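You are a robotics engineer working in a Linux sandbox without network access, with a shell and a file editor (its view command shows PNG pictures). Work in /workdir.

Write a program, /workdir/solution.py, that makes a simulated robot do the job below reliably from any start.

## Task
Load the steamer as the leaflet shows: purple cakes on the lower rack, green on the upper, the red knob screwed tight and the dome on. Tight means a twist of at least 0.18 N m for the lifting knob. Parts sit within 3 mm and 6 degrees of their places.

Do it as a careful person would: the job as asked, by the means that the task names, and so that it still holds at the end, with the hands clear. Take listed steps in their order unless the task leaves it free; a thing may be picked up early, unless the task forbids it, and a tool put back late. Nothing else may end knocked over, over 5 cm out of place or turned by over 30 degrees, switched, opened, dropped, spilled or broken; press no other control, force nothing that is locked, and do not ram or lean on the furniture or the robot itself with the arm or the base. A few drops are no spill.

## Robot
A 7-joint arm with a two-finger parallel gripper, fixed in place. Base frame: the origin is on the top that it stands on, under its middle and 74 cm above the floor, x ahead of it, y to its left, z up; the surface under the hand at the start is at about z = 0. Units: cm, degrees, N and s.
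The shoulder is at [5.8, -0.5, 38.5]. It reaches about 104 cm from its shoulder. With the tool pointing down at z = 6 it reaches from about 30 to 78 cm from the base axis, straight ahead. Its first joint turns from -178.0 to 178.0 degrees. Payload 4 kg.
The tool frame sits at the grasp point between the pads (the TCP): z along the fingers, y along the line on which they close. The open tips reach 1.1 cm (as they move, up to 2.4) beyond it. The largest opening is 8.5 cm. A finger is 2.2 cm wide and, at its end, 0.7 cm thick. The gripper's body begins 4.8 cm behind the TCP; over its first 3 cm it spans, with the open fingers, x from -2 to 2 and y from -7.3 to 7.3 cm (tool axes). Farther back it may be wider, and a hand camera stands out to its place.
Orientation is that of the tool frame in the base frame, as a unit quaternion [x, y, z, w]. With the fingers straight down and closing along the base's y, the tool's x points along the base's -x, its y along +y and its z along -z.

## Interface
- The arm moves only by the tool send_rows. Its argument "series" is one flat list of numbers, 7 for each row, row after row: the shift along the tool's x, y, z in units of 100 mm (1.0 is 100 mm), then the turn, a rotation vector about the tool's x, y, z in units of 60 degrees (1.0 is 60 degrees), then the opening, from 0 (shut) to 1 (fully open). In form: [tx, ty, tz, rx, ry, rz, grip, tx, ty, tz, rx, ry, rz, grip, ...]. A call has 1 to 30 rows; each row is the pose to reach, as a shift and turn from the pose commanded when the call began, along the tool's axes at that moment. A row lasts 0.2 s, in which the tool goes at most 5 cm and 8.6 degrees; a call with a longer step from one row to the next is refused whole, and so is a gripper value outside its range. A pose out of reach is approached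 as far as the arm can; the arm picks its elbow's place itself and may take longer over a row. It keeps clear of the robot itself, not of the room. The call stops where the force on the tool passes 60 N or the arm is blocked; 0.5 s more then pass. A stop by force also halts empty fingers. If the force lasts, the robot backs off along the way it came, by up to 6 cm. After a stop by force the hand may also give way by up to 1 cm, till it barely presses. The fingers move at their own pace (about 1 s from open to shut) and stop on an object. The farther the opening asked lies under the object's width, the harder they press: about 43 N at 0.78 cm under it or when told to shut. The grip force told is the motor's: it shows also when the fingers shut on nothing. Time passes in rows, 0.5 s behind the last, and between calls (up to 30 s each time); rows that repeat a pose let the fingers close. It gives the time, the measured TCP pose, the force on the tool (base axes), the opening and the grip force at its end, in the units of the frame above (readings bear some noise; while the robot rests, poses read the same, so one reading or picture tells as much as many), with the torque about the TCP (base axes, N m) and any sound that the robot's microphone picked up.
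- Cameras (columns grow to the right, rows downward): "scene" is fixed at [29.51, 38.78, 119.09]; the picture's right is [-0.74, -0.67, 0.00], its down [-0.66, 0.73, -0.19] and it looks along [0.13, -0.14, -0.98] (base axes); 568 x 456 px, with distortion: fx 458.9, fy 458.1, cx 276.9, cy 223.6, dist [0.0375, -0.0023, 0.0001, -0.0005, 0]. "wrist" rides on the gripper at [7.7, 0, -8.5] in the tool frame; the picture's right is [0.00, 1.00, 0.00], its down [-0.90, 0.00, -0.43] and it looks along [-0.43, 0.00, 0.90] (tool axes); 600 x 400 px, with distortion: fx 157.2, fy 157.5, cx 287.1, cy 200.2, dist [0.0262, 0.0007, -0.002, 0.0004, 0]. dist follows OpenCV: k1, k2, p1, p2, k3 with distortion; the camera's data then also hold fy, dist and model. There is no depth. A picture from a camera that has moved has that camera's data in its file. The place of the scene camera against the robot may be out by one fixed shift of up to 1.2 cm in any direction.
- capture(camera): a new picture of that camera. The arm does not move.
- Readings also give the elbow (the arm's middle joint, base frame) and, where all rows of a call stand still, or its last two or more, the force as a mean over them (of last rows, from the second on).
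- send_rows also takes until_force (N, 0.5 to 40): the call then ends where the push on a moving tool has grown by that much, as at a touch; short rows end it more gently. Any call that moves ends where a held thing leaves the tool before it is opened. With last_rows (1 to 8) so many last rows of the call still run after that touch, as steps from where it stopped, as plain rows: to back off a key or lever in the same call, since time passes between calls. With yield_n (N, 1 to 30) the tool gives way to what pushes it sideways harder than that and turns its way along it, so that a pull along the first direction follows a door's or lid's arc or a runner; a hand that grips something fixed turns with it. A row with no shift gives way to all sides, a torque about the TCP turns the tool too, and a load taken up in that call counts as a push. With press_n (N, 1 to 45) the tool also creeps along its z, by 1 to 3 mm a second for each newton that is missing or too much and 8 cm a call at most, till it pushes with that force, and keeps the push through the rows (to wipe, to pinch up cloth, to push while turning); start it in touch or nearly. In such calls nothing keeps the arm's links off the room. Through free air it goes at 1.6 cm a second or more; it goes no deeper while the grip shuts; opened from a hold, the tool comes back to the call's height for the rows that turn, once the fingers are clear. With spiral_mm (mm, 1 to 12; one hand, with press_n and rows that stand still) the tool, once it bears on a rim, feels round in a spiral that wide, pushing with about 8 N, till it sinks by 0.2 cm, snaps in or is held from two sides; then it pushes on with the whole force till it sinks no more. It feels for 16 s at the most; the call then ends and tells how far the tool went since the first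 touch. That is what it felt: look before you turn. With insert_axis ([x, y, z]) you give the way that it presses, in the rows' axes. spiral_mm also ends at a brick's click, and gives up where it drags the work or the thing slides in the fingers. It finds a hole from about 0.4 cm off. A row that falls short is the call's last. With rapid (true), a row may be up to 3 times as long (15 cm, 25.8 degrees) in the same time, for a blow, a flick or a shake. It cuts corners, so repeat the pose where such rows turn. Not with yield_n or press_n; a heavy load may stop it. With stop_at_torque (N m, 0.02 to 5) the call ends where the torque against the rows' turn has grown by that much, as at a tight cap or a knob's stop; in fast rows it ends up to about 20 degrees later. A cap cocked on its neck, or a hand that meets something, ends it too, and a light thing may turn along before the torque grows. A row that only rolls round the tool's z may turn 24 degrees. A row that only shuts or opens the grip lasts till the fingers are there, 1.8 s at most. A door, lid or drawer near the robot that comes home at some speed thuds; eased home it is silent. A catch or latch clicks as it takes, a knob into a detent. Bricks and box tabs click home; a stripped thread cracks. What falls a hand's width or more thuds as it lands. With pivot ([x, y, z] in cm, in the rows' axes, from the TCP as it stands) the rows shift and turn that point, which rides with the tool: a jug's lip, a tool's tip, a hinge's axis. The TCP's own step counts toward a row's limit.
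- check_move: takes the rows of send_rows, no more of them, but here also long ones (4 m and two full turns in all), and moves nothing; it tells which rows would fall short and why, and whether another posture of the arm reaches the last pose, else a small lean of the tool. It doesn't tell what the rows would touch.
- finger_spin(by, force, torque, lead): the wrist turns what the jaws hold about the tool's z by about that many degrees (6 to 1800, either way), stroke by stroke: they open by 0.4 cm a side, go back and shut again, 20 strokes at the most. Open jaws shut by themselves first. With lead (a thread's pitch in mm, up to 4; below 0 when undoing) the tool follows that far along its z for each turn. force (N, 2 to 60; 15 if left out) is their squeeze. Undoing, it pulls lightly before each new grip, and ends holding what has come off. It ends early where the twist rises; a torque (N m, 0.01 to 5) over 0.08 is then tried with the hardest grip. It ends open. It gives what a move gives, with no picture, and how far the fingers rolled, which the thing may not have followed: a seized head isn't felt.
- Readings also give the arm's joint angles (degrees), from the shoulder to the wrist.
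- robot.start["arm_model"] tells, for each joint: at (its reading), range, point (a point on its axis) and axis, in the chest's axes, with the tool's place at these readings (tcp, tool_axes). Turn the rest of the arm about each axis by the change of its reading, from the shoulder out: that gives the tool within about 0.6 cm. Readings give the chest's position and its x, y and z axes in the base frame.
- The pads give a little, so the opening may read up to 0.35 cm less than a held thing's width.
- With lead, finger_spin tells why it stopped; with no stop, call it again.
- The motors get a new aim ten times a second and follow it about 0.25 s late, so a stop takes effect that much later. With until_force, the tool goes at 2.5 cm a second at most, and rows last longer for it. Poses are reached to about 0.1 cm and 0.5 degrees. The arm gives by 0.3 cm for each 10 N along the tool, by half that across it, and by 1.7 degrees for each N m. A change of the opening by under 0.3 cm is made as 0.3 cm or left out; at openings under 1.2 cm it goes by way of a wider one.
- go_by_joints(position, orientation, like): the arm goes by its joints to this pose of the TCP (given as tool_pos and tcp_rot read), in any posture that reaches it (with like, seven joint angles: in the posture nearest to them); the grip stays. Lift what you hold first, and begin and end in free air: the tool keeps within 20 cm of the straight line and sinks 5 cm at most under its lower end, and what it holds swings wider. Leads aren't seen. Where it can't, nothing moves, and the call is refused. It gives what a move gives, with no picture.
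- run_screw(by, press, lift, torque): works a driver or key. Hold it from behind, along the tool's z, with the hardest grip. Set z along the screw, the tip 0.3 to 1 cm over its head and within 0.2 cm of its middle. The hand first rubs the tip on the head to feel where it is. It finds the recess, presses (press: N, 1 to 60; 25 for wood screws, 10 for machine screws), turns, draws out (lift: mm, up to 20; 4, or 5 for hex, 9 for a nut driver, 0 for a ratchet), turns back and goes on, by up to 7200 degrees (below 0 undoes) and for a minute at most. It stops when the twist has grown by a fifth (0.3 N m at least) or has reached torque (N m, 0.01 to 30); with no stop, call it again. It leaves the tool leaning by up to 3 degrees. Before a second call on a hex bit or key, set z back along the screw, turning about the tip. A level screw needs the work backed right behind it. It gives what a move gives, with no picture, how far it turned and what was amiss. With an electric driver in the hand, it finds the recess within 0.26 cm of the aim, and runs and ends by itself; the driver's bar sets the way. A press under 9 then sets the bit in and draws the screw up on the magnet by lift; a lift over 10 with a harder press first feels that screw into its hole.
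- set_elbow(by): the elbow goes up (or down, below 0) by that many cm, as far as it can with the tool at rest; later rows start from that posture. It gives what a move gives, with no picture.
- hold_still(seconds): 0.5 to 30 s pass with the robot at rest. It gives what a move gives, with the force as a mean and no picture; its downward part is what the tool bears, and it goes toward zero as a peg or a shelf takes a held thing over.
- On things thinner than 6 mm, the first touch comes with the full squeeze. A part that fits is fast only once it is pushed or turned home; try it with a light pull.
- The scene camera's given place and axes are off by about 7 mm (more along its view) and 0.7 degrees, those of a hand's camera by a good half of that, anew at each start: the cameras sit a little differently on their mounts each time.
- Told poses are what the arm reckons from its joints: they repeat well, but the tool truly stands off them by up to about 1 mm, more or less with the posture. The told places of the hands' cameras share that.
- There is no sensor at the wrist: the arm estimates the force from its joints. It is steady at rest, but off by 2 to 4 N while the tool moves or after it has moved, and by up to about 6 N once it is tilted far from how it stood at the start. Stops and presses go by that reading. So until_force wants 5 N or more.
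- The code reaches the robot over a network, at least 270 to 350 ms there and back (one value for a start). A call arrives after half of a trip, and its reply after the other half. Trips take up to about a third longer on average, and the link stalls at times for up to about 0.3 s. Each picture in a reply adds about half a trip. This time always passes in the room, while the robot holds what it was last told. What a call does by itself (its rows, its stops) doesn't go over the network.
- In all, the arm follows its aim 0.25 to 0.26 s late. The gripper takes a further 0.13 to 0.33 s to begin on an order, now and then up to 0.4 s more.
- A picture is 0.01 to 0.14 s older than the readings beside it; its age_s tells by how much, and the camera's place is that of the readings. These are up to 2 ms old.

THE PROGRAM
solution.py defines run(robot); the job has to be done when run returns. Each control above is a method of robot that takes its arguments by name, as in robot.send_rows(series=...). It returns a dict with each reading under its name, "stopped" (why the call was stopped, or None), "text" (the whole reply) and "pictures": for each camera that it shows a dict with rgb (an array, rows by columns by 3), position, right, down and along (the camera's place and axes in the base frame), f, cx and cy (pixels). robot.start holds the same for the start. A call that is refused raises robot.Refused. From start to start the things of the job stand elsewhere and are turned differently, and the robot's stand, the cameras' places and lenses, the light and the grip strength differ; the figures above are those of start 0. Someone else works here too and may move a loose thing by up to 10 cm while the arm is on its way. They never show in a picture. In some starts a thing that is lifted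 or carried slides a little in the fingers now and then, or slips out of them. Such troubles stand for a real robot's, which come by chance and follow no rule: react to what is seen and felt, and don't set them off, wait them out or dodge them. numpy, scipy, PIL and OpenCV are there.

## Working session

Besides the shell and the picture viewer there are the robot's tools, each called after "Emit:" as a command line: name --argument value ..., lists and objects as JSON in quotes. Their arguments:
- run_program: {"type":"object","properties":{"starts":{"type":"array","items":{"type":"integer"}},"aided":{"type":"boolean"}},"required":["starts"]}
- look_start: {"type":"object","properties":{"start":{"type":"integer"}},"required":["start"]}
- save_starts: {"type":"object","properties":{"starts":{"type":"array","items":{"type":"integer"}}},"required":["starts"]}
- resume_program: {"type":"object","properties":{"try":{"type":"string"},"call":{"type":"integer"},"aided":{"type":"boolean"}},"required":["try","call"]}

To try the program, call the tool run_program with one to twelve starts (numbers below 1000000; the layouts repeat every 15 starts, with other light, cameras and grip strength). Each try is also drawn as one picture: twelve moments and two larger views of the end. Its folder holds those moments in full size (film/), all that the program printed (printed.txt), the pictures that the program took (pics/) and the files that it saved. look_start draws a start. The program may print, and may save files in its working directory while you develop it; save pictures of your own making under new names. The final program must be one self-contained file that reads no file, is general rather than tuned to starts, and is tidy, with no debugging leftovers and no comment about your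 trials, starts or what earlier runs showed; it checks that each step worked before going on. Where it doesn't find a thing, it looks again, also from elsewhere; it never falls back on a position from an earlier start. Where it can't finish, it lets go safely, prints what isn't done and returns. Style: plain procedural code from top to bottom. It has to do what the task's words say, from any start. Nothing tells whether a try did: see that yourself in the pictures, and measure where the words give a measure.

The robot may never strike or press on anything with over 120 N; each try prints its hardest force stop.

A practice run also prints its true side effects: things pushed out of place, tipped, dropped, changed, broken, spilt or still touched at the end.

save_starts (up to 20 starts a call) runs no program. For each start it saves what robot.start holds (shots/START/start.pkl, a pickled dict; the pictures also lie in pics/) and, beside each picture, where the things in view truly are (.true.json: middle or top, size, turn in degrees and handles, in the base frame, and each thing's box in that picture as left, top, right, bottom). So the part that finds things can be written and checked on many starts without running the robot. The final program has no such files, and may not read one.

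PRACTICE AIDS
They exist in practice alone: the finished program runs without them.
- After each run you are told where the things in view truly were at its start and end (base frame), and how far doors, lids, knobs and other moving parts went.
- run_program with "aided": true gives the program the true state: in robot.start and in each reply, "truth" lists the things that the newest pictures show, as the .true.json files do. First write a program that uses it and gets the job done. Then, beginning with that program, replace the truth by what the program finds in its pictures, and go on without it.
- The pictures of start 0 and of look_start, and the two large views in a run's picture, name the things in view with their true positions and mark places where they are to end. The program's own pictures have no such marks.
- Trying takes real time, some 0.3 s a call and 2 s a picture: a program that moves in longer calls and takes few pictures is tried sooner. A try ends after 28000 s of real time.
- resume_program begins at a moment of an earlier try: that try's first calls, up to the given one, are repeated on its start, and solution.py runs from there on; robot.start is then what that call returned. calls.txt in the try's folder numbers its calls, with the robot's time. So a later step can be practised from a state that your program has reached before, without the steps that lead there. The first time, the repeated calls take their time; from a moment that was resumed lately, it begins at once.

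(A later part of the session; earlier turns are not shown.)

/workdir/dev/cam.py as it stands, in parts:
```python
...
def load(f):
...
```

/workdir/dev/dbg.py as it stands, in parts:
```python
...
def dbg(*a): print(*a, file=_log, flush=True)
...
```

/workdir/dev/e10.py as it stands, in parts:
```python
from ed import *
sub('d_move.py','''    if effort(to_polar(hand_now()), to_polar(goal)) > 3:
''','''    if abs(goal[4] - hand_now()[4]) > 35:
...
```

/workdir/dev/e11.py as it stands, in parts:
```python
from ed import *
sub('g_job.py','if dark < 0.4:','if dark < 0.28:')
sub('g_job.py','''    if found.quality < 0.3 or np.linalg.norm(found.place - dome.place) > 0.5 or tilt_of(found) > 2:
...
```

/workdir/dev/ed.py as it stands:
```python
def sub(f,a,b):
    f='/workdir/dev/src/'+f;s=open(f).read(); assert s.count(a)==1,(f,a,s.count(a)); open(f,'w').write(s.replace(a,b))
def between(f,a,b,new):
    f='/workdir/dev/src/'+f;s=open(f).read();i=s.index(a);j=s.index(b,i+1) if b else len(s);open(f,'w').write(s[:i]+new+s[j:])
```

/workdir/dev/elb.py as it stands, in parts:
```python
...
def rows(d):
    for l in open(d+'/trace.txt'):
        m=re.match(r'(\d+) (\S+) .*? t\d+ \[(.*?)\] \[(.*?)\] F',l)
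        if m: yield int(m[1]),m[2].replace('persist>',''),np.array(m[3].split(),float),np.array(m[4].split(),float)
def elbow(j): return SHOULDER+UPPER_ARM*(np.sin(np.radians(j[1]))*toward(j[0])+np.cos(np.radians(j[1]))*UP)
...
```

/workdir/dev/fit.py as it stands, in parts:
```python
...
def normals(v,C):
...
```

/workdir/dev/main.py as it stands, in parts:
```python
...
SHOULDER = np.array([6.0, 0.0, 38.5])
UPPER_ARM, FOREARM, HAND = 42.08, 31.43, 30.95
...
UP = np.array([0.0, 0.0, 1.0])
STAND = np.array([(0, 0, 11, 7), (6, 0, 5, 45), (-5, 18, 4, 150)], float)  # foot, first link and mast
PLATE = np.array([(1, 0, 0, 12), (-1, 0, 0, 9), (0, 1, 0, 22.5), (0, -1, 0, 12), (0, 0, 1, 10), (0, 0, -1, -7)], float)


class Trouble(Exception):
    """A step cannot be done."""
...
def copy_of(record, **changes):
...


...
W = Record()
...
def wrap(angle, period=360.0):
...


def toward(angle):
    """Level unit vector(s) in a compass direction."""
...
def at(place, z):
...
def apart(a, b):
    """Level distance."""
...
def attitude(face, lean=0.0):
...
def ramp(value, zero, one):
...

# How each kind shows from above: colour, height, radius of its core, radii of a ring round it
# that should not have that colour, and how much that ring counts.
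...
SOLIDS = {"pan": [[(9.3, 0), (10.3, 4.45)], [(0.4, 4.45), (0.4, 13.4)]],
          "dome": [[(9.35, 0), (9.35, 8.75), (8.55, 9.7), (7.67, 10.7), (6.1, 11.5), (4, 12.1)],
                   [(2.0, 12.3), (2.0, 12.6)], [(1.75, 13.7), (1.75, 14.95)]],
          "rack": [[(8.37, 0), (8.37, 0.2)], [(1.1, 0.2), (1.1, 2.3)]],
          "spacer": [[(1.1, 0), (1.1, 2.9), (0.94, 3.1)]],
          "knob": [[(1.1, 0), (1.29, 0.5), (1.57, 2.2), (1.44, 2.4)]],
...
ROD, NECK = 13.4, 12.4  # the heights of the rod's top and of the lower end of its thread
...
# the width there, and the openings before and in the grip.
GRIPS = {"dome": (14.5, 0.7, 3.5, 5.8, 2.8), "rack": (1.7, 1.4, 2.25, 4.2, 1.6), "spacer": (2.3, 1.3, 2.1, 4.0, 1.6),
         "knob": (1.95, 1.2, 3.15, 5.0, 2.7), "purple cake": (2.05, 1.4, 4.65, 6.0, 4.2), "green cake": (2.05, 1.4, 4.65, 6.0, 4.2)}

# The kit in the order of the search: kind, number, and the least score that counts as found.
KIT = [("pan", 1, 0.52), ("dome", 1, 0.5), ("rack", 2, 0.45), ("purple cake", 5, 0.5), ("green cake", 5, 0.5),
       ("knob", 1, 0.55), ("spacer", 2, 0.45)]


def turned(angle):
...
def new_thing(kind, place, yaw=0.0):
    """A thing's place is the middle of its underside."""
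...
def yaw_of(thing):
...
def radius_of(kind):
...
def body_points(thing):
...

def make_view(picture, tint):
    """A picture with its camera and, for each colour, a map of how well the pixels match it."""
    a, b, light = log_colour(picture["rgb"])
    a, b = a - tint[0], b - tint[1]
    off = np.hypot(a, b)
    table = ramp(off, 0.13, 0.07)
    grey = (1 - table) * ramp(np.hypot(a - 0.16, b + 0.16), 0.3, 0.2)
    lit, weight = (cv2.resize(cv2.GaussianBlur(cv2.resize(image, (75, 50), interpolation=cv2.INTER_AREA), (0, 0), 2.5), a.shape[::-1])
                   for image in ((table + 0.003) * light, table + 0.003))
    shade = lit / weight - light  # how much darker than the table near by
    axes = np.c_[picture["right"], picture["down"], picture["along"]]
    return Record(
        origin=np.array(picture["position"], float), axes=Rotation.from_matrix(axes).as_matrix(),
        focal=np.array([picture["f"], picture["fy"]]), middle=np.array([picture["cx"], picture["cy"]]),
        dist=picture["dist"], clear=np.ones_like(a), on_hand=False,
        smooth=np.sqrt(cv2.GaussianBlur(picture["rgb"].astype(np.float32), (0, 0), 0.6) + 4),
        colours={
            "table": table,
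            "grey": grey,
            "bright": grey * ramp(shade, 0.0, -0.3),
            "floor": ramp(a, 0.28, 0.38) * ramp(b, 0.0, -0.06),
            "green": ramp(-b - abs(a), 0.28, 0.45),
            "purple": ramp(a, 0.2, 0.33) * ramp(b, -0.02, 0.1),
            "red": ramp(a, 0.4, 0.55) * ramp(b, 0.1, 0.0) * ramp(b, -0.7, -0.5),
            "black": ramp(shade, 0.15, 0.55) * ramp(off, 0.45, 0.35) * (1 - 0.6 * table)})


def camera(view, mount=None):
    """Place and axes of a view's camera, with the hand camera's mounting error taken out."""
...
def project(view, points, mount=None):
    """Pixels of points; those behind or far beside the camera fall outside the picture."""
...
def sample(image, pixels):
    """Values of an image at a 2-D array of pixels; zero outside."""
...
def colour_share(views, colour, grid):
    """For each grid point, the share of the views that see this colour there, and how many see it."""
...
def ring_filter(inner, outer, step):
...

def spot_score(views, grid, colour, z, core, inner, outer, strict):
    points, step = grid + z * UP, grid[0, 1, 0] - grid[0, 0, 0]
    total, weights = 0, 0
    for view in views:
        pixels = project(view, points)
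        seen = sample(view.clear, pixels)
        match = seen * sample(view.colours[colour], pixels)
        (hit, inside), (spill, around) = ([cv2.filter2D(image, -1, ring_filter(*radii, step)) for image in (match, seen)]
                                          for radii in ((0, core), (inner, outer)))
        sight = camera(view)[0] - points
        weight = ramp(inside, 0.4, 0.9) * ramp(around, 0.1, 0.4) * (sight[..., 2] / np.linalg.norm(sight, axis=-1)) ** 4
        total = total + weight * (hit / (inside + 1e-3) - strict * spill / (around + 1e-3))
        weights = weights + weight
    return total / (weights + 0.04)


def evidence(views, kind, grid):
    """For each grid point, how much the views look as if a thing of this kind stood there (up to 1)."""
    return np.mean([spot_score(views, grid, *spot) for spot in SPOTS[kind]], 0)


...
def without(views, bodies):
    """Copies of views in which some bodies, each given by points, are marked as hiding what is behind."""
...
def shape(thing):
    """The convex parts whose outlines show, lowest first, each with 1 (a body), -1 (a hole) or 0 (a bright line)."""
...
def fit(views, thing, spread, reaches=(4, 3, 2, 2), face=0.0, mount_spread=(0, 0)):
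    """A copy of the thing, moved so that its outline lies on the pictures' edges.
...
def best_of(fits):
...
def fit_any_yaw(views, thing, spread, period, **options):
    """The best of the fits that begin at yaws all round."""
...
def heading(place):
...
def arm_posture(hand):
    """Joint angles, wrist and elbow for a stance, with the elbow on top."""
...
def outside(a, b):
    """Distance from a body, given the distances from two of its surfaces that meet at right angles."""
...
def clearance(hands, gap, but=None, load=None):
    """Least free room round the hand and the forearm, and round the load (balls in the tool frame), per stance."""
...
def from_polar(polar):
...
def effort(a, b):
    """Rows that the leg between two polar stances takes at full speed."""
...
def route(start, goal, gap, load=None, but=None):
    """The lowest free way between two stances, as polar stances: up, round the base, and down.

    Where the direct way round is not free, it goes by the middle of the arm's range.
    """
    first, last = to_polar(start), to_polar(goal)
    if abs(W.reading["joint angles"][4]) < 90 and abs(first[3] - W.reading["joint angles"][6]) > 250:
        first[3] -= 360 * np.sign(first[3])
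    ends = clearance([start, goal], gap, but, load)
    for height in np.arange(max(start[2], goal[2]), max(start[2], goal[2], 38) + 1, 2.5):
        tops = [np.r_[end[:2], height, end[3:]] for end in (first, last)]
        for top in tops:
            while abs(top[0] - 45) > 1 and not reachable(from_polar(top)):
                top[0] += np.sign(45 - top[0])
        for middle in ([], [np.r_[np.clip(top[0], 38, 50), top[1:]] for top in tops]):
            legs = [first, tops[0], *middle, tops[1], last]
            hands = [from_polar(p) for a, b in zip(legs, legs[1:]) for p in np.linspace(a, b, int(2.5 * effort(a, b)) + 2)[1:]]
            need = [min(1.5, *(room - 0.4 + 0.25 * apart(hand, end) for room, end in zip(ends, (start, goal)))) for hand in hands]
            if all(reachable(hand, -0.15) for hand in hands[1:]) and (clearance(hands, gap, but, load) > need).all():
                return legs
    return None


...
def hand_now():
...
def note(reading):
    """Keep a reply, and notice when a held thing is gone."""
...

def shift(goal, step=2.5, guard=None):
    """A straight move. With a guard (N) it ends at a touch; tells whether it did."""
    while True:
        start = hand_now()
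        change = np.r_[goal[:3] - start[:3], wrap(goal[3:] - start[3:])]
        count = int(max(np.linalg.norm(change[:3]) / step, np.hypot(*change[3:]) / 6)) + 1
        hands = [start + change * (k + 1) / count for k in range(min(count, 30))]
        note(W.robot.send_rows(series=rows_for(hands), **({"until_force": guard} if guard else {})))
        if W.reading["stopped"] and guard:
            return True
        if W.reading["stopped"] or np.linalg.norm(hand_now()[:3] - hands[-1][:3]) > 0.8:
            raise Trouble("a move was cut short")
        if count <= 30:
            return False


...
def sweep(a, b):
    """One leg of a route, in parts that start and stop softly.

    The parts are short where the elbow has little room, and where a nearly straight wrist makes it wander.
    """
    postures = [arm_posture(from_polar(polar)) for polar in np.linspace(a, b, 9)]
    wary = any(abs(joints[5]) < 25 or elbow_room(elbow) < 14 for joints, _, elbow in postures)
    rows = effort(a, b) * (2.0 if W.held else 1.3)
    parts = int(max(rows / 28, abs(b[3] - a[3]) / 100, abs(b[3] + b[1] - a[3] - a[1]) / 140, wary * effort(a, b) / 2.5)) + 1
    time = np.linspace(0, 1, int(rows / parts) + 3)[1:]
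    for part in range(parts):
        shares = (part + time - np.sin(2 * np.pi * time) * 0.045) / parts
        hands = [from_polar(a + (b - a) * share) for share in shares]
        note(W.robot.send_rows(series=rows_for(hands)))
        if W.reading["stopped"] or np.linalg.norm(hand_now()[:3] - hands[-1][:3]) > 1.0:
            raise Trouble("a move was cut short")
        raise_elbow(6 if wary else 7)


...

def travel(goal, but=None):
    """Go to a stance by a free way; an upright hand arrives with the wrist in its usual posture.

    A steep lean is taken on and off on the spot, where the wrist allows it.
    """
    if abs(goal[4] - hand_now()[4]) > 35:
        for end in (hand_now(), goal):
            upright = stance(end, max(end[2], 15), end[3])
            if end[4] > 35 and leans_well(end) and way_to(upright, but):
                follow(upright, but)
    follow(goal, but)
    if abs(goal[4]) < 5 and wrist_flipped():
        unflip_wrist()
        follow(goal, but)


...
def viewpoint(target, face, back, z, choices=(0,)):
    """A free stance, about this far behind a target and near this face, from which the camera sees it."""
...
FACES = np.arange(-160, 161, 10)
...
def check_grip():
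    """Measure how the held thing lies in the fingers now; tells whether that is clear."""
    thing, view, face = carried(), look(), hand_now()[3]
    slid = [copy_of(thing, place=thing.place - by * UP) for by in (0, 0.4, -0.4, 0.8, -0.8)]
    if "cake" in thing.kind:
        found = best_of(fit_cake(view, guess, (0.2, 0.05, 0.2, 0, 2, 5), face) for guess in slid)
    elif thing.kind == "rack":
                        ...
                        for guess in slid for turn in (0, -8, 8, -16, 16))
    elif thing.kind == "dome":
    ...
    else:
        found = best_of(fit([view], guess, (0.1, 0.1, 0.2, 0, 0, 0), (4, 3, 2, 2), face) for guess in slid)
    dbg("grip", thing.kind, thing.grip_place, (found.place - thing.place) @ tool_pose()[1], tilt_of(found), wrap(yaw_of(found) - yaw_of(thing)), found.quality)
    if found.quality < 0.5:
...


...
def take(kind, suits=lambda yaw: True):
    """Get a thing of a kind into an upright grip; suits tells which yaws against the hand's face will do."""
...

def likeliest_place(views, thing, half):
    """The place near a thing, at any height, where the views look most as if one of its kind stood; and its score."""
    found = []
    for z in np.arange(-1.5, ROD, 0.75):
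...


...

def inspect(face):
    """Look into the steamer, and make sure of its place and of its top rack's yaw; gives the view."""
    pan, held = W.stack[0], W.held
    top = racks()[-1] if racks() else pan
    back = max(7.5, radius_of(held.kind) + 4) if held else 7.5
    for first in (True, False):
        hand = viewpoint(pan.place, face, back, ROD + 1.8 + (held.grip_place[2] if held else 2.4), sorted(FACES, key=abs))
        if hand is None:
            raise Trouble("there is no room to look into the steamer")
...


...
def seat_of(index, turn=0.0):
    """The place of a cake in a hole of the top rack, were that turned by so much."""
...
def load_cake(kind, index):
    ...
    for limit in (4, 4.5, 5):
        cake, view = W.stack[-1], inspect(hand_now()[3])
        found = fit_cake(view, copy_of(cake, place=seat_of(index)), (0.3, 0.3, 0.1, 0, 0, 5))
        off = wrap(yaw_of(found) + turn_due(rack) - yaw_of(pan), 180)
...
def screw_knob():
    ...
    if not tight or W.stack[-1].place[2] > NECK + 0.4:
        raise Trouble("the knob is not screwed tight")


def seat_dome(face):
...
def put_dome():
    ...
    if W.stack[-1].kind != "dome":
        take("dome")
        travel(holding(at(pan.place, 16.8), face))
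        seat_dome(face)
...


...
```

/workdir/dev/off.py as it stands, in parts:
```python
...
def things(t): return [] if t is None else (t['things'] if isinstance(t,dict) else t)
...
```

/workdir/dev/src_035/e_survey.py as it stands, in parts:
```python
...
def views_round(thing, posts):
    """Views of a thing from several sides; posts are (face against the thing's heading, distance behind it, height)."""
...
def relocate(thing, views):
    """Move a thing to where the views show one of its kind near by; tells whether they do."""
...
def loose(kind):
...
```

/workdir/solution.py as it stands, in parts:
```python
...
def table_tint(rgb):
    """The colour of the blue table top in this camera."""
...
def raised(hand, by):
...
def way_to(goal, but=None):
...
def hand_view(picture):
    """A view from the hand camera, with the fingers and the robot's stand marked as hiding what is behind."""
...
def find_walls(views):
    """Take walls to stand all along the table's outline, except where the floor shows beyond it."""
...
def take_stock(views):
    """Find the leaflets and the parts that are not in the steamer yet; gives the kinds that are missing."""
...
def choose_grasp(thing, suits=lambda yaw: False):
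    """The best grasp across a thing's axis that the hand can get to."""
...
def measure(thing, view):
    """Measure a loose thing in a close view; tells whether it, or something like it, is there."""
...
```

```bash
cd /workdir/dev; python3 - <<'E'
from ed import *
between('e_survey.py','def calibrate():','def loose(kind):','''def fit_mount(views, rack):
    """Fit the hand camera's mounting error to views of a rack; tells whether that worked."""
    for along in (0, 0.9, -0.9):  # the camera's place is least sure along its view
        W.mount = np.array([0, 0, along, 0, 0, 0.0])
        if relocate(rack, views):
            found = fit_any_yaw(views, rack, (1, 1, 0, 0, 0, 10), 72, reaches=(12, 10, 8, 6, 4, 3, 2, 2), mount_spread=(0.6, 0.6))
            dbg("calibrate", len(views), found.place, found.mount, found.quality)
            if found.quality > 0.7:
                W.mount = found.mount
                return True
    W.mount = np.zeros(6)
    return False


def calibrate():
    """Find how the hand camera sits on its mount, from views of a rack from all round."""
    posts = [(-120, 3, 14), (-80, 3, 7), (-30, 5, 18), (0, 4, 8), (40, 3, 13), (80, 3, 7), (120, 3, 14)]
    for _ in range(2):
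        for rack in sorted(loose("rack"), key=lambda rack: abs(apart(rack.place, SHOULDER) - 50)):
            views = views_round(rack, posts)
            if len(views) < 4:
                continue
            if fit_mount(views, rack):
                return
            relocate(rack, views[-2:])
    raise Trouble("the hand camera could not be calibrated")


''')
E
python3 v2.py
```

```text
035_start101 [ 0.19  0.21 -0.16  0.06  1.03 -0.69] [(True, -1.7), (True, -1.0), (True, 1.0), (True, 1.7)]
035_start102 [-0.16  0.43  0.83  0.24 -0.47  0.41] [(True, -1.7), (True, -1.0), (True, 1.0), (True, 1.7)]
035_start115 [-0.22  0.11 -0.69  0.03  0.22  0.32] [(True, -1.7), (True, -1.0), (True, 1.0), (True, 1.7)]
035_start118 [ 0.53 -0.08  0.69 -0.27  0.55 -0.76] [(True, -1.7), (True, -1.0), (True, 1.0), (True, 1.7)]
035_start123 [-0.23 -0.26  0.02 -0.17  0.24  0.19] [(True, -1.7), (True, -1.0), (True, 1.0), (True, 1.7)]
035_start138 [-0.43 -0.17  0.46  0.13 -0.14 -0.11] [(True, -1.7), (True, -1.0), (True, 1.0), (True, 1.7)]
035_start165 [-0.18 -0.03  1.36 -0.1   0.33  0.16] [(True, -1.7), (True, -1.0), (True, 1.0), (True, 1.7)]
035_start167 [ 0.14 -0.37  0.42  0.14  0.33  0.1 ] [(True, -1.7), (True, -1.0), (True, 1.0), (True, 1.7)]
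035_start173 [ 0.02 -0.25  0.23 -0.45  0.59 -0.11] [(True, -1.7), (True, -1.0), (True, 1.0), (True, 1.7)]
035_start178 [-0.1   0.6  -0.07  0.45 -0.06 -0.16] [(True, -1.7), (True, -1.0), (True, 1.0), (True, 1.7)]
035_start183 [ 0.25 -0.06 -0.34 -0.21  0.23  0.5 ] [(True, -1.7), (True, -1.0), (True, 1.0), (True, 1.7)]
035_start185 [ 0.43  0.14  0.1  -0.09 -0.09  0.55] [(True, -1.7), (True, -1.0), (True, 1.0), (True, 1.7)]
```

```bash
cd /workdir; for f in runs/*/trace.txt; do grep -B2 "TROUBLE.*slip\|TROUBLE.*slid" $f | awk -v f=$f 'BEGIN{inj=0} /INJECT/{inj=1} /^[0-9]+ /{l=$0} /TROUBLE/{ if(!inj) print substr(f,6,13), $3,$4, "|", substr(l,1,110); inj=0} /^--/{inj=0}' ; done | sed -e 's/persist>//g' | tr -s ' ' | grep -v "^02[67]" | cut -c1-150 | head -50
```

```text
023_start21/t spacer slipped | 83 load_spacer>slide_on_rod>feel_for_hole 2 {'press_n': 6, 'spiral_mm': 2} t173 [ 32.02 -37. 
023_start37/t green cake | 
028_start26/t spacer slipped | 88 load_spacer>slide_on_rod>over_rod>inspect>travel>follow>sweep>_send 1 t172 [32.41 
028_start30/t knob slipped | 563 screw_knob>over_rod>inspect>travel>follow>sweep>_send 1 t1009 [39.01 18.29 12. 
028_start35/t purple cake | 288 load_cake>inspect>travel>follow>sweep>_send 1 t526 [38.19 -1.98 15.95 -3.09 -0.23
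028_start41/t rack slipped | 354 load_rack>take>pick>shift>_send 6 t642 [56.8 21.5 6.63 22.96 0.11] [25 56 4 
029_start35/t purple cake | 279 load_cake>inspect>travel>follow>sweep>_send 1 t526 [38.19 -1.98 15.96 -3.44 0. 
029_start37/t knob slipped | 932 screw_knob>over_rod>inspect>travel>follow>sweep>_send 1 t1810 [37.32 8.53 13.98 
035_start165/ green cake | 464 load_cake>take>pick>shift 5 t864 [67.86 22.03 8.42 19.58 -0.07] [ 14 67 -14 54 14 60
035_start167/ rack slipped | 325 load_rack>take>pick>shift 6 t613 [56.8 28.65 8.14 29.55 0.33] [ 23 59 -12 76 14 47
035_start183/ rack slipped | 114 load_rack>take>pick>shift 6 t214 [31.95 50.02 7.78 62.52 0.26] [66 56 7 82 -9 43 7] F
035_start183/ rack slipped | 315 load_rack>take>pick>shift 6 t579 [31.93 49.88 6.83 62.26 0.08] [64 57 3 81 -5 42 4] F
```

```bash
cd /workdir; python3 - <<'E'
import glob,pickle,numpy as np,re
th=lambda t:[] if t is None else (t['things'] if isinstance(t,dict) else t)
for d in sorted(glob.glob('runs/*/log.pkl')):
    try: L=pickle.load(open(d,'rb'))
    except Exception as e: continue
    P=L['pics']
    if len(P)<40 or not th(L['start'].get('truth')): continue
    known=[(t['name'],np.array(t['centre'])) for t in th(L['start']['truth'])]
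    out=[]
    pan=[(n,t['centre']) for n,p in P.items() for t in th(p['truth']) if 'pan' in t['name']]
    if pan and max(np.hypot(c[0]-pan[0][1][0],c[1]-pan[0][1][1]) for n,c in pan)>0.6: out.append(('PAN',pan[0],pan[-1]))
    T=open(d.replace('log.pkl','trace.txt')).read().split('\n')
    for i,l in enumerate(T):
        if l.startswith('measure'):
            x=[float(v) for v in re.findall(r'-?\d+\.\d*',l)]
            if np.hypot(x[0]-x[3],x[1]-x[4])>2.5 and 'INJECT' not in '\n'.join(T[:i]): out.append((T[i-1].split()[0],l.split('[')[0][8:],round(float(np.hypot(x[0]-x[3],x[1]-x[4])),1)))
    if out: print(d[5:18],out)
E
```

```text
029_start46/l [('342', 'rack ', 7.4)]
035_start102/ [('101', 'rack ', 7.5)]
035_start123/ [('67', 'spacer ', 6.5), ('69', 'spacer ', 2.7)]
035_start138/ [('189', 'purple cake ', 7.3)]
035_start165/ [('199', 'purple cake ', 8.6)]
035_start173/ [('231', 'purple cake ', 6.8)]
035_start185/ [('76', 'spacer ', 6.2)]
```

```bash
cd /workdir/dev; python3 - <<'E'
from ed import *
g='g_job.py'
sub(g,'''def inspect(face):
    """Look into the steamer, and make sure of its place and of its top rack's yaw; gives the view."""
''','''def inspect(face, ahead=0.0):
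    """Look into the steamer, and make sure of its place and of its top rack's yaw; gives the view.

    With an empty hand the camera stands over the rod, or so far ahead of it.
    """
''')
sub(g,'if held else 7.5\n','if held else 7.5 - ahead\n')
sub(g,'''        cake, view = W.stack[-1], inspect(hand_now()[3])
''','''        cake, face = W.stack[-1], hand_now()[3]
        view = inspect(face, max(0, (seat_of(index) - pan.place) @ toward(face) - 2.5))
''')
sub(g,'''        raise Trouble("the knob is not screwed tight")
''','''        raise Trouble("the knob is not screwed tight")
    W.stack[0].place = at(W.stack[-1].place, 0)  # the screwing can nudge the pan
''')
sub(g,'''        take("dome")
''','''        inspect(face - 20)
        take("dome")
''')
d='d_move.py'
sub(d,'''def shift(goal, step''','''def check_arrival(goal):
    """Make sure that a move has reached its stance; near the edge of its reach the arm needs a moment more."""
    if not W.reading["stopped"] and np.linalg.norm(hand_now()[:3] - goal[:3]) > 0.8:
        note(W.robot.hold_still(seconds=0.5))
    if W.reading["stopped"] or np.linalg.norm(hand_now()[:3] - goal[:3]) > 1.0:
        raise Trouble("a move was cut short")


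def shift(goal, step''')
sub(d,'''        if W.reading["stopped"] or np.linalg.norm(hand_now()[:3] - hands[-1][:3]) > 0.8:
            raise Trouble("a move was cut short")
''','''        check_arrival(hands[-1])
''')
sub(d,'''        if W.reading["stopped"] or np.linalg.norm(hand_now()[:3] - hands[-1][:3]) > 1.0:
            raise Trouble("a move was cut short")
''','''        check_arrival(hands[-1])
''')
E
./mk.sh; awk 'length>120{c++} length>130{d++} END{print c,d}' main.py; awk 'length>120 && !/dbg\(/{print NR": "length}' main.py | wc -l; grep -n "hold_still" ../runs/*/trace.txt | head -3
```

```text
1697 dev/main.py
undefined set() unused {'_restore'}
33 12
31
```

```bash
cd /workdir/dev; awk 'length>120 && !/dbg\(/{print FILENAME":"FNR": "$0}' src/*.py | sed 's/src\///'
```

```text
a_head.py:109:          "knob": (1.95, 1.2, 3.15, 5.0, 2.7), "purple cake": (2.05, 1.4, 4.65, 6.0, 4.2), "green cake": (2.05, 1.4, 4.65, 6.0, 4.2)}
b_pic.py:24:     lit, weight = (cv2.resize(cv2.GaussianBlur(cv2.resize(image, (75, 50), interpolation=cv2.INTER_AREA), (0, 0), 2.5), a.shape[::-1])
b_pic.py:60:     bent = np.stack([x * k + 2 * p1 * x * y + p2 * (r2 + 2 * x * x), y * k + p1 * (r2 + 2 * y * y) + 2 * p2 * x * y], -1)
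c_find.py:17:         (hit, inside), (spill, around) = ([cv2.filter2D(image, -1, ring_filter(*radii, step)) for image in (match, seen)]
c_find.py:112:         rows = np.vstack([rows, np.c_[spots, project(view, place + spots @ axes.T, mount), (sign or 1) * normals[k], 0 * k + (sign == 0)]])
c_find.py:154:         return np.concatenate([((project(view, place + rows[:, :3] @ axes.T, mount) - rows[:, 3:5]) * rows[:, 5:7]).sum(1) + swell
c_find.py:177:     rough = best_of(fit(views, new_thing(thing.kind, thing.place, yaw), spread, (5, 3)) for yaw in np.arange(0, period, 9))
d_move.py:22:     lift = np.arctan2(np.hypot(*span[:2]), span[2]) - np.arctan2(FOREARM * np.sin(bend), UPPER_ARM + FOREARM * np.cos(bend))
d_move.py:38:     """Whether the hand can lean to a stance from upright, on the spot, with the wrist bent and well within its range."""
d_move.py:78:         near = posts[(posts[:, 3] > low[2]) & ((posts[:, :2] + posts[:, 2:3] > low[:2]) & (posts[:, :2] - posts[:, 2:3] < high[:2])).all(1)]
d_move.py:147:             hands = [from_polar(p) for a, b in zip(legs, legs[1:]) for p in np.linspace(a, b, int(2.5 * effort(a, b)) + 2)[1:]]
d_move.py:148:             need = [min(1.5, *(room - 0.4 + 0.25 * apart(hand, end) for room, end in zip(ends, (start, goal)))) for hand in hands]
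d_move.py:227:     parts = int(max(rows / 28, abs(b[3] - a[3]) / 100, abs(b[3] + b[1] - a[3] - a[1]) / 140, wary * effort(a, b) / 2.5)) + 1
d_move.py:260:     note(W.robot.go_by_joints(position=goal[:3].tolist(), orientation=Rotation.from_matrix(attitude(*goal[3:])).as_quat().tolist(),
d_move.py:292:     links = [(x, *yz) for x in (-1.9, 1.9) for yz in ((y + 0.3, tip - 3.0), (y + 3.0, tip - 4.6), (7.0, -8.5), (0.5, -7.0))]
e_survey.py:62:         solid &= (count > 0.9) & (share < 0.12) & (colour_share(views, "floor", grid + z * UP)[0] < (0.5 if z > 4 else 2))
e_survey.py:72:     views = without(views, [leaflet.place + corners @ leaflet.axes.T for leaflet in leaflets] + [body_points(thing) for thing in W.stack])
e_survey.py:77:             free &= np.linalg.norm(grid - at(thing.place, 0), axis=-1) > radius_of(thing.kind) + (2.1 if thing.kind == "pan" else 0.6)
e_survey.py:152:             found = fit_any_yaw(views, rack, (1, 1, 0, 0, 0, 10), 72, reaches=(12, 10, 8, 6, 4, 3, 2, 2), mount_spread=(0.6, 0.6))
f_hand.py:86:     found = fit([view], copy_of(cake, axes=cake.axes @ turned(yaw_of(rough) - yaw_of(cake))), spread, (6, 4, 3, 2, 2), face)
f_hand.py:157:         found = best_of(fit([view], copy_of(guess, axes=turned(turn) @ thing.axes), (0.3, 0.1, 0.3, 1, 5, 5), (6, 4, 3, 2, 2), face)
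f_hand.py:160:         found = best_of(fit([view], copy_of(guess, place=guess.place + ahead * toward(face)), (0.3, 0.1, 0.3, 0.5, 3, 0), (6, 4, 3, 2, 2), face)
f_hand.py:167:     if radius_of(thing.kind) < 3:  # a small thing's distance shows poorly, and it is likeliest to have slid along the fingers
f_hand.py:169:         prior, noise = np.diag([0.07, 0.07, 0.3]) ** 2, 0.04 ** 2 * np.eye(3) + 0.25 ** 2 * np.outer(sight, sight) / (sight @ sight)
f_hand.py:200:     """How far the held thing reaches below the middle of its underside, when it is as upright as the hand can make it."""
f_loose.py:4: MISTAKEN_FOR = {"rack": list(SOLIDS), "dome": ["spacer"], "spacer": ["spacer", "dome", "knob", "purple cake", "green cake"],
f_loose.py:45:         views += without(views_round(thing, [(turn, -1, max(thing.place[2], 0) + height) for turn in (-110, 0, 110)]), others)
g_job.py:73:         hand = viewpoint(pan.place, face, back, ROD + 1.8 + (held.grip_place[2] if held else 2.4), sorted(FACES, key=abs))
g_job.py:79:         found = best_of(fit([view], copy_of(top, axes=turned(turn) @ top.axes), (0.2, 0.2, 0, 0, 0, 3)) for turn in turns)
g_job.py:231:         return sorted(faces[abs(wrap(yaw_of(pan) - yaw - faces, 180)) <= 1], key=lambda face: abs(face - heading(pan.place)))
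g_job.py:303:     found = best_of(fit([view], new_thing("knob", at(W.stack[0].place, z)), (0.2, 0.2, 0.4, 0, 0, 0)) for z in (NECK, ROD - 0.2))
```

```bash
cd /workdir/dev; cp main.py main_before_tidy.py; python3 - <<'E'
from ed import *
a,b,c,d,e,f,l,g='a_head.py b_pic.py c_find.py d_move.py e_survey.py f_hand.py f_loose.py g_job.py'.split()
sub(a,'''GRIPS = {"dome": (14.5, 0.7, 3.5, 5.8, 2.8), "rack": (1.7, 1.4, 2.25, 4.2, 1.6), "spacer": (2.3, 1.3, 2.1, 4.0, 1.6),
         "knob": (1.95, 1.2, 3.15, 5.0, 2.7), "purple cake": (2.05, 1.4, 4.65, 6.0, 4.2), "green cake": (2.05, 1.4, 4.65, 6.0, 4.2)}
''','''GRIPS = {"dome": (14.5, 0.7, 3.5, 5.8, 2.8),
         "rack": (1.7, 1.4, 2.25, 4.2, 1.6),
         "spacer": (2.3, 1.3, 2.1, 4.0, 1.6),
         "knob": (1.95, 1.2, 3.15, 5.0, 2.7),
         "purple cake": (2.05, 1.4, 4.65, 6.0, 4.2),
         "green cake": (2.05, 1.4, 4.65, 6.0, 4.2)}
''')
sub(a,'# How each kind shows from above:','# ---------------------------------------------------------------- the parts\n\n# How each kind shows from above:')
sub(a,'''STAND = np.array([(0, 0, 11, 7), (6, 0, 5, 45), (-5, 18, 4, 150)], float)  # foot, first link and mast
PLATE = np.array([(1, 0, 0, 12), (-1, 0, 0, 9), (0, 1, 0, 22.5), (0, -1, 0, 12), (0, 0, 1, 10), (0, 0, -1, -7)], float)
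''','''# Its foot, first link and mast as upright cylinders (x, y, radius, top), and the mast's plate as planes.
STAND = np.array([(0, 0, 11, 7), (6, 0, 5, 45), (-5, 18, 4, 150)], float)
PLATE = np.array([(1, 0, 0, 12), (-1, 0, 0, 9), (0, 1, 0, 22.5), (0, -1, 0, 12), (0, 0, 1, 10), (0, 0, -1, -7)], float)
''')
sub(b,'''def make_view(picture, tint):''','''def broad_mean(image):
    """An image with all but its broad changes smoothed away."""
    small = cv2.resize(image, (75, 50), interpolation=cv2.INTER_AREA)
    return cv2.resize(cv2.GaussianBlur(small, (0, 0), 2.5), image.shape[::-1])


def make_view(picture, tint):''')
between(b,'    lit, weight = (cv2.resize','    axes = np.c_','''    weight = table + 0.003
    shade = broad_mean(weight * light) / broad_mean(weight) - light  # how much darker than the table near by
''')
sub(b,'''    bent = np.stack([x * k + 2 * p1 * x * y + p2 * (r2 + 2 * x * x), y * k + p1 * (r2 + 2 * y * y) + 2 * p2 * x * y], -1)
''','''    bent = np.stack([x * k + 2 * p1 * x * y + p2 * (r2 + 2 * x * x),
                     y * k + p1 * (r2 + 2 * y * y) + 2 * p2 * x * y], -1)
''')
between(c,'def spot_score(','def evidence(','''def spot_score(views, grid, colour, z, core, inner, outer, strict):
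    """For each grid point, how well a spot of a colour shows round it, with little of it in the ring outside."""
    points, step = grid + z * UP, grid[0, 1, 0] - grid[0, 0, 0]
    disc, ring = ring_filter(0, core, step), ring_filter(inner, outer, step)
    total, weights = 0, 0
    for view in views:
        pixels = project(view, points)
        seen = sample(view.clear, pixels)
        match = seen * sample(view.colours[colour], pixels)
        hit, inside = cv2.filter2D(match, -1, disc), cv2.filter2D(seen, -1, disc)
        spill, around = cv2.filter2D(match, -1, ring), cv2.filter2D(seen, -1, ring)
        sight = camera(view)[0] - points
        steepness = sight[..., 2] / np.linalg.norm(sight, axis=-1)
        weight = ramp(inside, 0.4, 0.9) * ramp(around, 0.1, 0.4) * steepness ** 4
        total = total + weight * (hit / (inside + 1e-3) - strict * spill / (around + 1e-3))
        weights = weights + weight
    return total / (weights + 0.04)


''')
sub(c,'''        rows = np.vstack([rows, np.c_[spots, project(view, place + spots @ axes.T, mount), (sign or 1) * normals[k], 0 * k + (sign == 0)]])
''','''        pixels = project(view, place + spots @ axes.T, mount)
        rows = np.vstack([rows, np.c_[spots, pixels, (sign or 1) * normals[k], np.full(len(k), sign == 0)]])
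''')
sub(c,'''        return np.concatenate([((project(view, place + rows[:, :3] @ axes.T, mount) - rows[:, 3:5]) * rows[:, 5:7]).sum(1) + swell
                               for view, rows in zip(views, edges)])
''','''        pixels = [project(view, place + rows[:, :3] @ axes.T, mount) for view, rows in zip(views, edges)]
        rows = np.vstack(edges)
        return ((np.vstack(pixels) - rows[:, 3:5]) * rows[:, 5:7]).sum(1) + swell
''')
sub(c,'''    rough = best_of(fit(views, new_thing(thing.kind, thing.place, yaw), spread, (5, 3)) for yaw in np.arange(0, period, 9))
''','''    guesses = [new_thing(thing.kind, thing.place, yaw) for yaw in np.arange(0, period, 9)]
    rough = best_of(fit(views, guess, spread, (5, 3)) for guess in guesses)
''')
sub(d,'''    lift = np.arctan2(np.hypot(*span[:2]), span[2]) - np.arctan2(FOREARM * np.sin(bend), UPPER_ARM + FOREARM * np.cos(bend))
''','''    lift = (np.arctan2(np.hypot(*span[:2]), span[2])
            - np.arctan2(FOREARM * np.sin(bend), UPPER_ARM + FOREARM * np.cos(bend)))
''')
sub(d,'"""Whether the hand can lean to a stance from upright, on the spot, with the wrist bent and well within its range."""','"""Whether the hand can lean to a stance from upright, on the spot, with the wrist bent and within its range."""')
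sub(d,'''        near = posts[(posts[:, 3] > low[2]) & ((posts[:, :2] + posts[:, 2:3] > low[:2]) & (posts[:, :2] - posts[:, 2:3] < high[:2])).all(1)]
''','''        overlap = (posts[:, :2] + posts[:, 2:3] > low[:2]) & (posts[:, :2] - posts[:, 2:3] < high[:2])
        near = posts[overlap.all(1) & (posts[:, 3] > low[2])]
''')
sub(d,'''            hands = [from_polar(p) for a, b in zip(legs, legs[1:]) for p in np.linspace(a, b, int(2.5 * effort(a, b)) + 2)[1:]]
            need = [min(1.5, *(room - 0.4 + 0.25 * apart(hand, end) for room, end in zip(ends, (start, goal)))) for hand in hands]
''','''            hands = [from_polar(polar) for a, b in zip(legs, legs[1:])
                     for polar in np.linspace(a, b, int(2.5 * effort(a, b)) + 2)[1:]]
            need = [min(1.5, start_room + 0.25 * apart(hand, start), goal_room + 0.25 * apart(hand, goal))
                    for hand in hands]
''')
sub(d,'    ends = clearance([start, goal], gap, but, load)\n','    start_room, goal_room = clearance([start, goal], gap, but, load) - 0.4\n')
sub(d,'''    parts = int(max(rows / 28, abs(b[3] - a[3]) / 100, abs(b[3] + b[1] - a[3] - a[1]) / 140, wary * effort(a, b) / 2.5)) + 1
''','''    swing, roll = (b - a)[[1, 3]]
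    parts = int(max(rows / 28, abs(roll) / 100, abs(swing + roll) / 140, wary * effort(a, b) / 2.5)) + 1
''')
between(d,'    note(W.robot.go_by_joints(','\n\ndef travel(','''    orientation = Rotation.from_matrix(attitude(*goal[3:])).as_quat()
    note(W.robot.go_by_joints(position=goal[:3].tolist(), orientation=orientation.tolist(),
                              like=arm_posture(goal)[0].tolist()))
''')
sub(d,'''    links = [(x, *yz) for x in (-1.9, 1.9) for yz in ((y + 0.3, tip - 3.0), (y + 3.0, tip - 4.6), (7.0, -8.5), (0.5, -7.0))]
''','''    links = [(x, *corner) for x in (-1.9, 1.9)
             for corner in ((y + 0.3, tip - 3.0), (y + 3.0, tip - 4.6), (7.0, -8.5), (0.5, -7.0))]
''')
sub(e,'''        solid &= (count > 0.9) & (share < 0.12) & (colour_share(views, "floor", grid + z * UP)[0] < (0.5 if z > 4 else 2))
''','''        solid &= (count > 0.9) & (share < 0.12)
        if z > 4:
            solid &= colour_share(views, "floor", grid + z * UP)[0] < 0.5
''')
sub(e,'''    views = without(views, [leaflet.place + corners @ leaflet.axes.T for leaflet in leaflets] + [body_points(thing) for thing in W.stack])
''','''    views = without(views, [leaflet.place + corners @ leaflet.axes.T for leaflet in leaflets])
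    views = without(views, [body_points(thing) for thing in W.stack])
''')
sub(e,'''            free &= np.linalg.norm(grid - at(thing.place, 0), axis=-1) > radius_of(thing.kind) + (2.1 if thing.kind == "pan" else 0.6)
''','''            taken = radius_of(thing.kind) + (2.1 if thing.kind == "pan" else 0.6)
            free &= np.linalg.norm(grid - at(thing.place, 0), axis=-1) > taken
''')
sub(e,'''            found = fit_any_yaw(views, rack, (1, 1, 0, 0, 0, 10), 72, reaches=(12, 10, 8, 6, 4, 3, 2, 2), mount_spread=(0.6, 0.6))
''','''            found = fit_any_yaw(views, rack, (1, 1, 0, 0, 0, 10), 72,
                                reaches=(12, 10, 8, 6, 4, 3, 2, 2), mount_spread=(0.6, 0.6))
''')
sub(f,'''    found = fit([view], copy_of(cake, axes=cake.axes @ turned(yaw_of(rough) - yaw_of(cake))), spread, (6, 4, 3, 2, 2), face)
''','''    guess = copy_of(cake, axes=cake.axes @ turned(yaw_of(rough) - yaw_of(cake)))
    found = fit([view], guess, spread, (6, 4, 3, 2, 2), face)
''')
between(f,'''        found = best_of(fit([view], copy_of(guess, axes=turned(turn)''','''    else:
        found = best_of(fit([view], guess, (0.1''','''        guesses = [copy_of(guess, axes=turned(turn) @ thing.axes) for guess in slid for turn in (0, -8, 8, -16, 16)]
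        found = best_of(fit([view], guess, (0.3, 0.1, 0.3, 1, 5, 5), (6, 4, 3, 2, 2), face) for guess in guesses)
    elif thing.kind == "dome":
        guesses = [copy_of(guess, place=guess.place + by * toward(face)) for guess in slid for by in (0, -0.4, 0.4)]
        found = best_of(fit([view], guess, (0.3, 0.1, 0.3, 0.5, 3, 0), (6, 4, 3, 2, 2), face) for guess in guesses)
''')
sub(f,'''    if radius_of(thing.kind) < 3:  # a small thing's distance shows poorly, and it is likeliest to have slid along the fingers
''','''    if radius_of(thing.kind) < 3:
        # A small thing's distance shows poorly, and it is likeliest to have slid along the fingers.
''')
sub(f,'''        prior, noise = np.diag([0.07, 0.07, 0.3]) ** 2, 0.04 ** 2 * np.eye(3) + 0.25 ** 2 * np.outer(sight, sight) / (sight @ sight)
''','''        prior = np.diag([0.07, 0.07, 0.3]) ** 2
        noise = 0.04 ** 2 * np.eye(3) + 0.25 ** 2 * np.outer(sight, sight) / (sight @ sight)
''')
sub(f,'"""How far the held thing reaches below the middle of its underside, when it is as upright as the hand can make it."""','"""How far the held thing reaches below the middle of its underside, when held as upright as can be."""')
between(l,'MISTAKEN_FOR =','\n\ndef likeliest','''MISTAKEN_FOR = {"rack": list(SOLIDS),
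                "dome": ["spacer"],
                "spacer": ["spacer", "dome", "knob", "purple cake", "green cake"],
                "knob": [],
                "purple cake": ["purple cake", "dome"],
                "green cake": ["green cake", "dome"]}
''')
sub(l,'''        views += without(views_round(thing, [(turn, -1, max(thing.place[2], 0) + height) for turn in (-110, 0, 110)]), others)
''','''        posts = [(turn, -1, max(thing.place[2], 0) + height) for turn in (-110, 0, 110)]
        views += without(views_round(thing, posts), others)
''')
sub(g,'''    for first in (True, False):
        hand = viewpoint(pan.place, face, back, ROD + 1.8 + (held.grip_place[2] if held else 2.4), sorted(FACES, key=abs))
''','''    height = ROD + 1.8 + (held.grip_place[2] if held else 2.4)
    for first in (True, False):
        hand = viewpoint(pan.place, face, back, height, sorted(FACES, key=abs))
''')
sub(g,'''        found = best_of(fit([view], copy_of(top, axes=turned(turn) @ top.axes), (0.2, 0.2, 0, 0, 0, 3)) for turn in turns)
''','''        guesses = [copy_of(top, axes=turned(turn) @ top.axes) for turn in turns]
        found = best_of(fit([view], guess, (0.2, 0.2, 0, 0, 0, 3)) for guess in guesses)
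''')
sub(g,'''        return sorted(faces[abs(wrap(yaw_of(pan) - yaw - faces, 180)) <= 1], key=lambda face: abs(face - heading(pan.place)))
''','''        fitting = faces[abs(wrap(yaw_of(pan) - yaw - faces, 180)) <= 1]
        return sorted(fitting, key=lambda face: abs(face - heading(pan.place)))
''')
sub(g,'''    found = best_of(fit([view], new_thing("knob", at(W.stack[0].place, z)), (0.2, 0.2, 0.4, 0, 0, 0)) for z in (NECK, ROD - 0.2))
''','''    guesses = [new_thing("knob", at(W.stack[0].place, z)) for z in (NECK, ROD - 0.2)]
    found = best_of(fit([view], guess, (0.2, 0.2, 0.4, 0, 0, 0)) for guess in guesses)
''')
E
cat > mk.sh <<'E'
#!/bin/bash
cd /workdir; cat dev/src/*.py > dev/main.py
if [ "$1" = clean ]; then grep -v '^\s*dbg(' dev/main.py | sed -e :a -e '/^\n*$/{$d;N;ba' -e '}' > solution.py; else cat dev/main.py dev/dbg.py > solution.py; fi
python3 -m py_compile solution.py; wc -l solution.py
python3 - <<'F'
import ast,builtins
t=ast.parse(open('/workdir/solution.py').read());A=list(ast.walk(t))
fn={n.name for n in A if isinstance(n,(ast.FunctionDef,ast.ClassDef))}
st={n.id for n in A if isinstance(n,ast.Name) and isinstance(n.ctx,ast.Store)}
defs=fn|st|{a.arg for a in A if isinstance(a,ast.arg)}|set(dir(builtins))|{(a.asname or a.name) for n in A if isinstance(n,(ast.Import,ast.ImportFrom)) for a in n.names}|{h.name for h in A if isinstance(h,ast.ExceptHandler)}
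used={n.id for n in A if isinstance(n,ast.Name) and isinstance(n.ctx,ast.Load)}
print('undefined',used-defs,'unused',(fn|st)-used-{'run','__init__','__getattr__','_'})
for f in t.body:
    if isinstance(f,ast.FunctionDef):
        N=list(ast.walk(f));s={n.id for n in N if isinstance(n,ast.Name) and isinstance(n.ctx,ast.Store)}|{a.arg for a in N if isinstance(a,ast.arg)}
        u=s-{n.id for n in N if isinstance(n,ast.Name) and isinstance(n.ctx,ast.Load)}-{'_'}
        if u: print(f.name,u)
F
E
./mk.sh clean; awk 'length>120{print FNR": "$0}' ../solution.py; grep -n "dbg\|truth" ../solution.py
```

```text
1724 solution.py
undefined set() unused set()
choose_grasp {'yaw'}
take {'yaw'}
```

```bash
cd /workdir/dev; wc -l ../solution.py; grep -c "dbg\|truth" ../solution.py; cat > v3.py <<'E'
import sys,importlib.util,pickle,glob,os,numpy as np,cv2
def load(p,n):
    s=importlib.util.spec_from_file_location(n,p);m=importlib.util.module_from_spec(s);s.loader.exec_module(m);m.dbg=lambda *a:None;return m
out=[]
for m in (load('/workdir/dev/main_before_tidy.py','old'),load('/workdir/solution.py','new')):
    res=[]
    for run in ('035_start138','035_start185'):
        d='/workdir/runs/'+run;L=pickle.load(open(d+'/log.pkl','rb'));P=L['pics'];start=L['start'];W=m.W
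        files=sorted(glob.glob(d+'/pics/*wrist.png'),key=lambda f:int(os.path.basename(f).split('_')[0]));F=dict(zip(P,files[len(files)-len(P):]))
        W.reading,W.opening,W.held,W.fallen=start,8.5,None,None;W.mount,W.clutter=np.zeros(6),np.zeros((0,4));W.things,W.stack,W.doubted,W.leaflets=[],[],[],[]
        sc,wr=start['pictures']['scene'],start['pictures']['wrist'];W.tint=m.table_tint(wr['rgb'][:220])
        W.views=[m.make_view(sc,m.table_tint(sc['rgb'])),m.hand_view(wr)]
        def view(n):
            W.reading=P[n]['reading'];return m.hand_view(dict(P[n]['pic'],rgb=cv2.imread(F[n])[:,:,::-1].copy()))
        V=[view(n) for n in P if 'find_steamer>search_table' in P[n]['who']];m.find_walls(W.views+V)
        C=[view(n) for n in P if 'calibrate' in P[n]['who']][:7]
        m.take_stock(V);rack=min(m.loose('rack'),key=lambda r:m.apart(r.place,C[0].hand));m.fit_mount(C,rack);m.take_stock(V);W.stack=[W.things[0]]
        res+=[W.mount,W.clutter]+[t.place for t in W.things]+[l.place for l in W.leaflets]
        for t in W.things[1:]:
            h=m.choose_grasp(t);res+=[h,np.array(m.way_to(m.raised(h,5),t))]
        for n in [n for n in P if 'pick>look' in P[n]['who']][:6]:
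            v=view(n);t=min(W.things[1:],key=lambda t:m.apart(t.place,v.hand));m.measure(t,v);res+=[t.place,t.axes]
    out.append(res)
print(len(out[0]),len(out[1]),max(abs(a-b).max(initial=0) if a.shape==b.shape else 99 for a,b in zip(*out)))
E
python3 v3.py
```

```text
1724 ../solution.py
0
128 128 0.0
```

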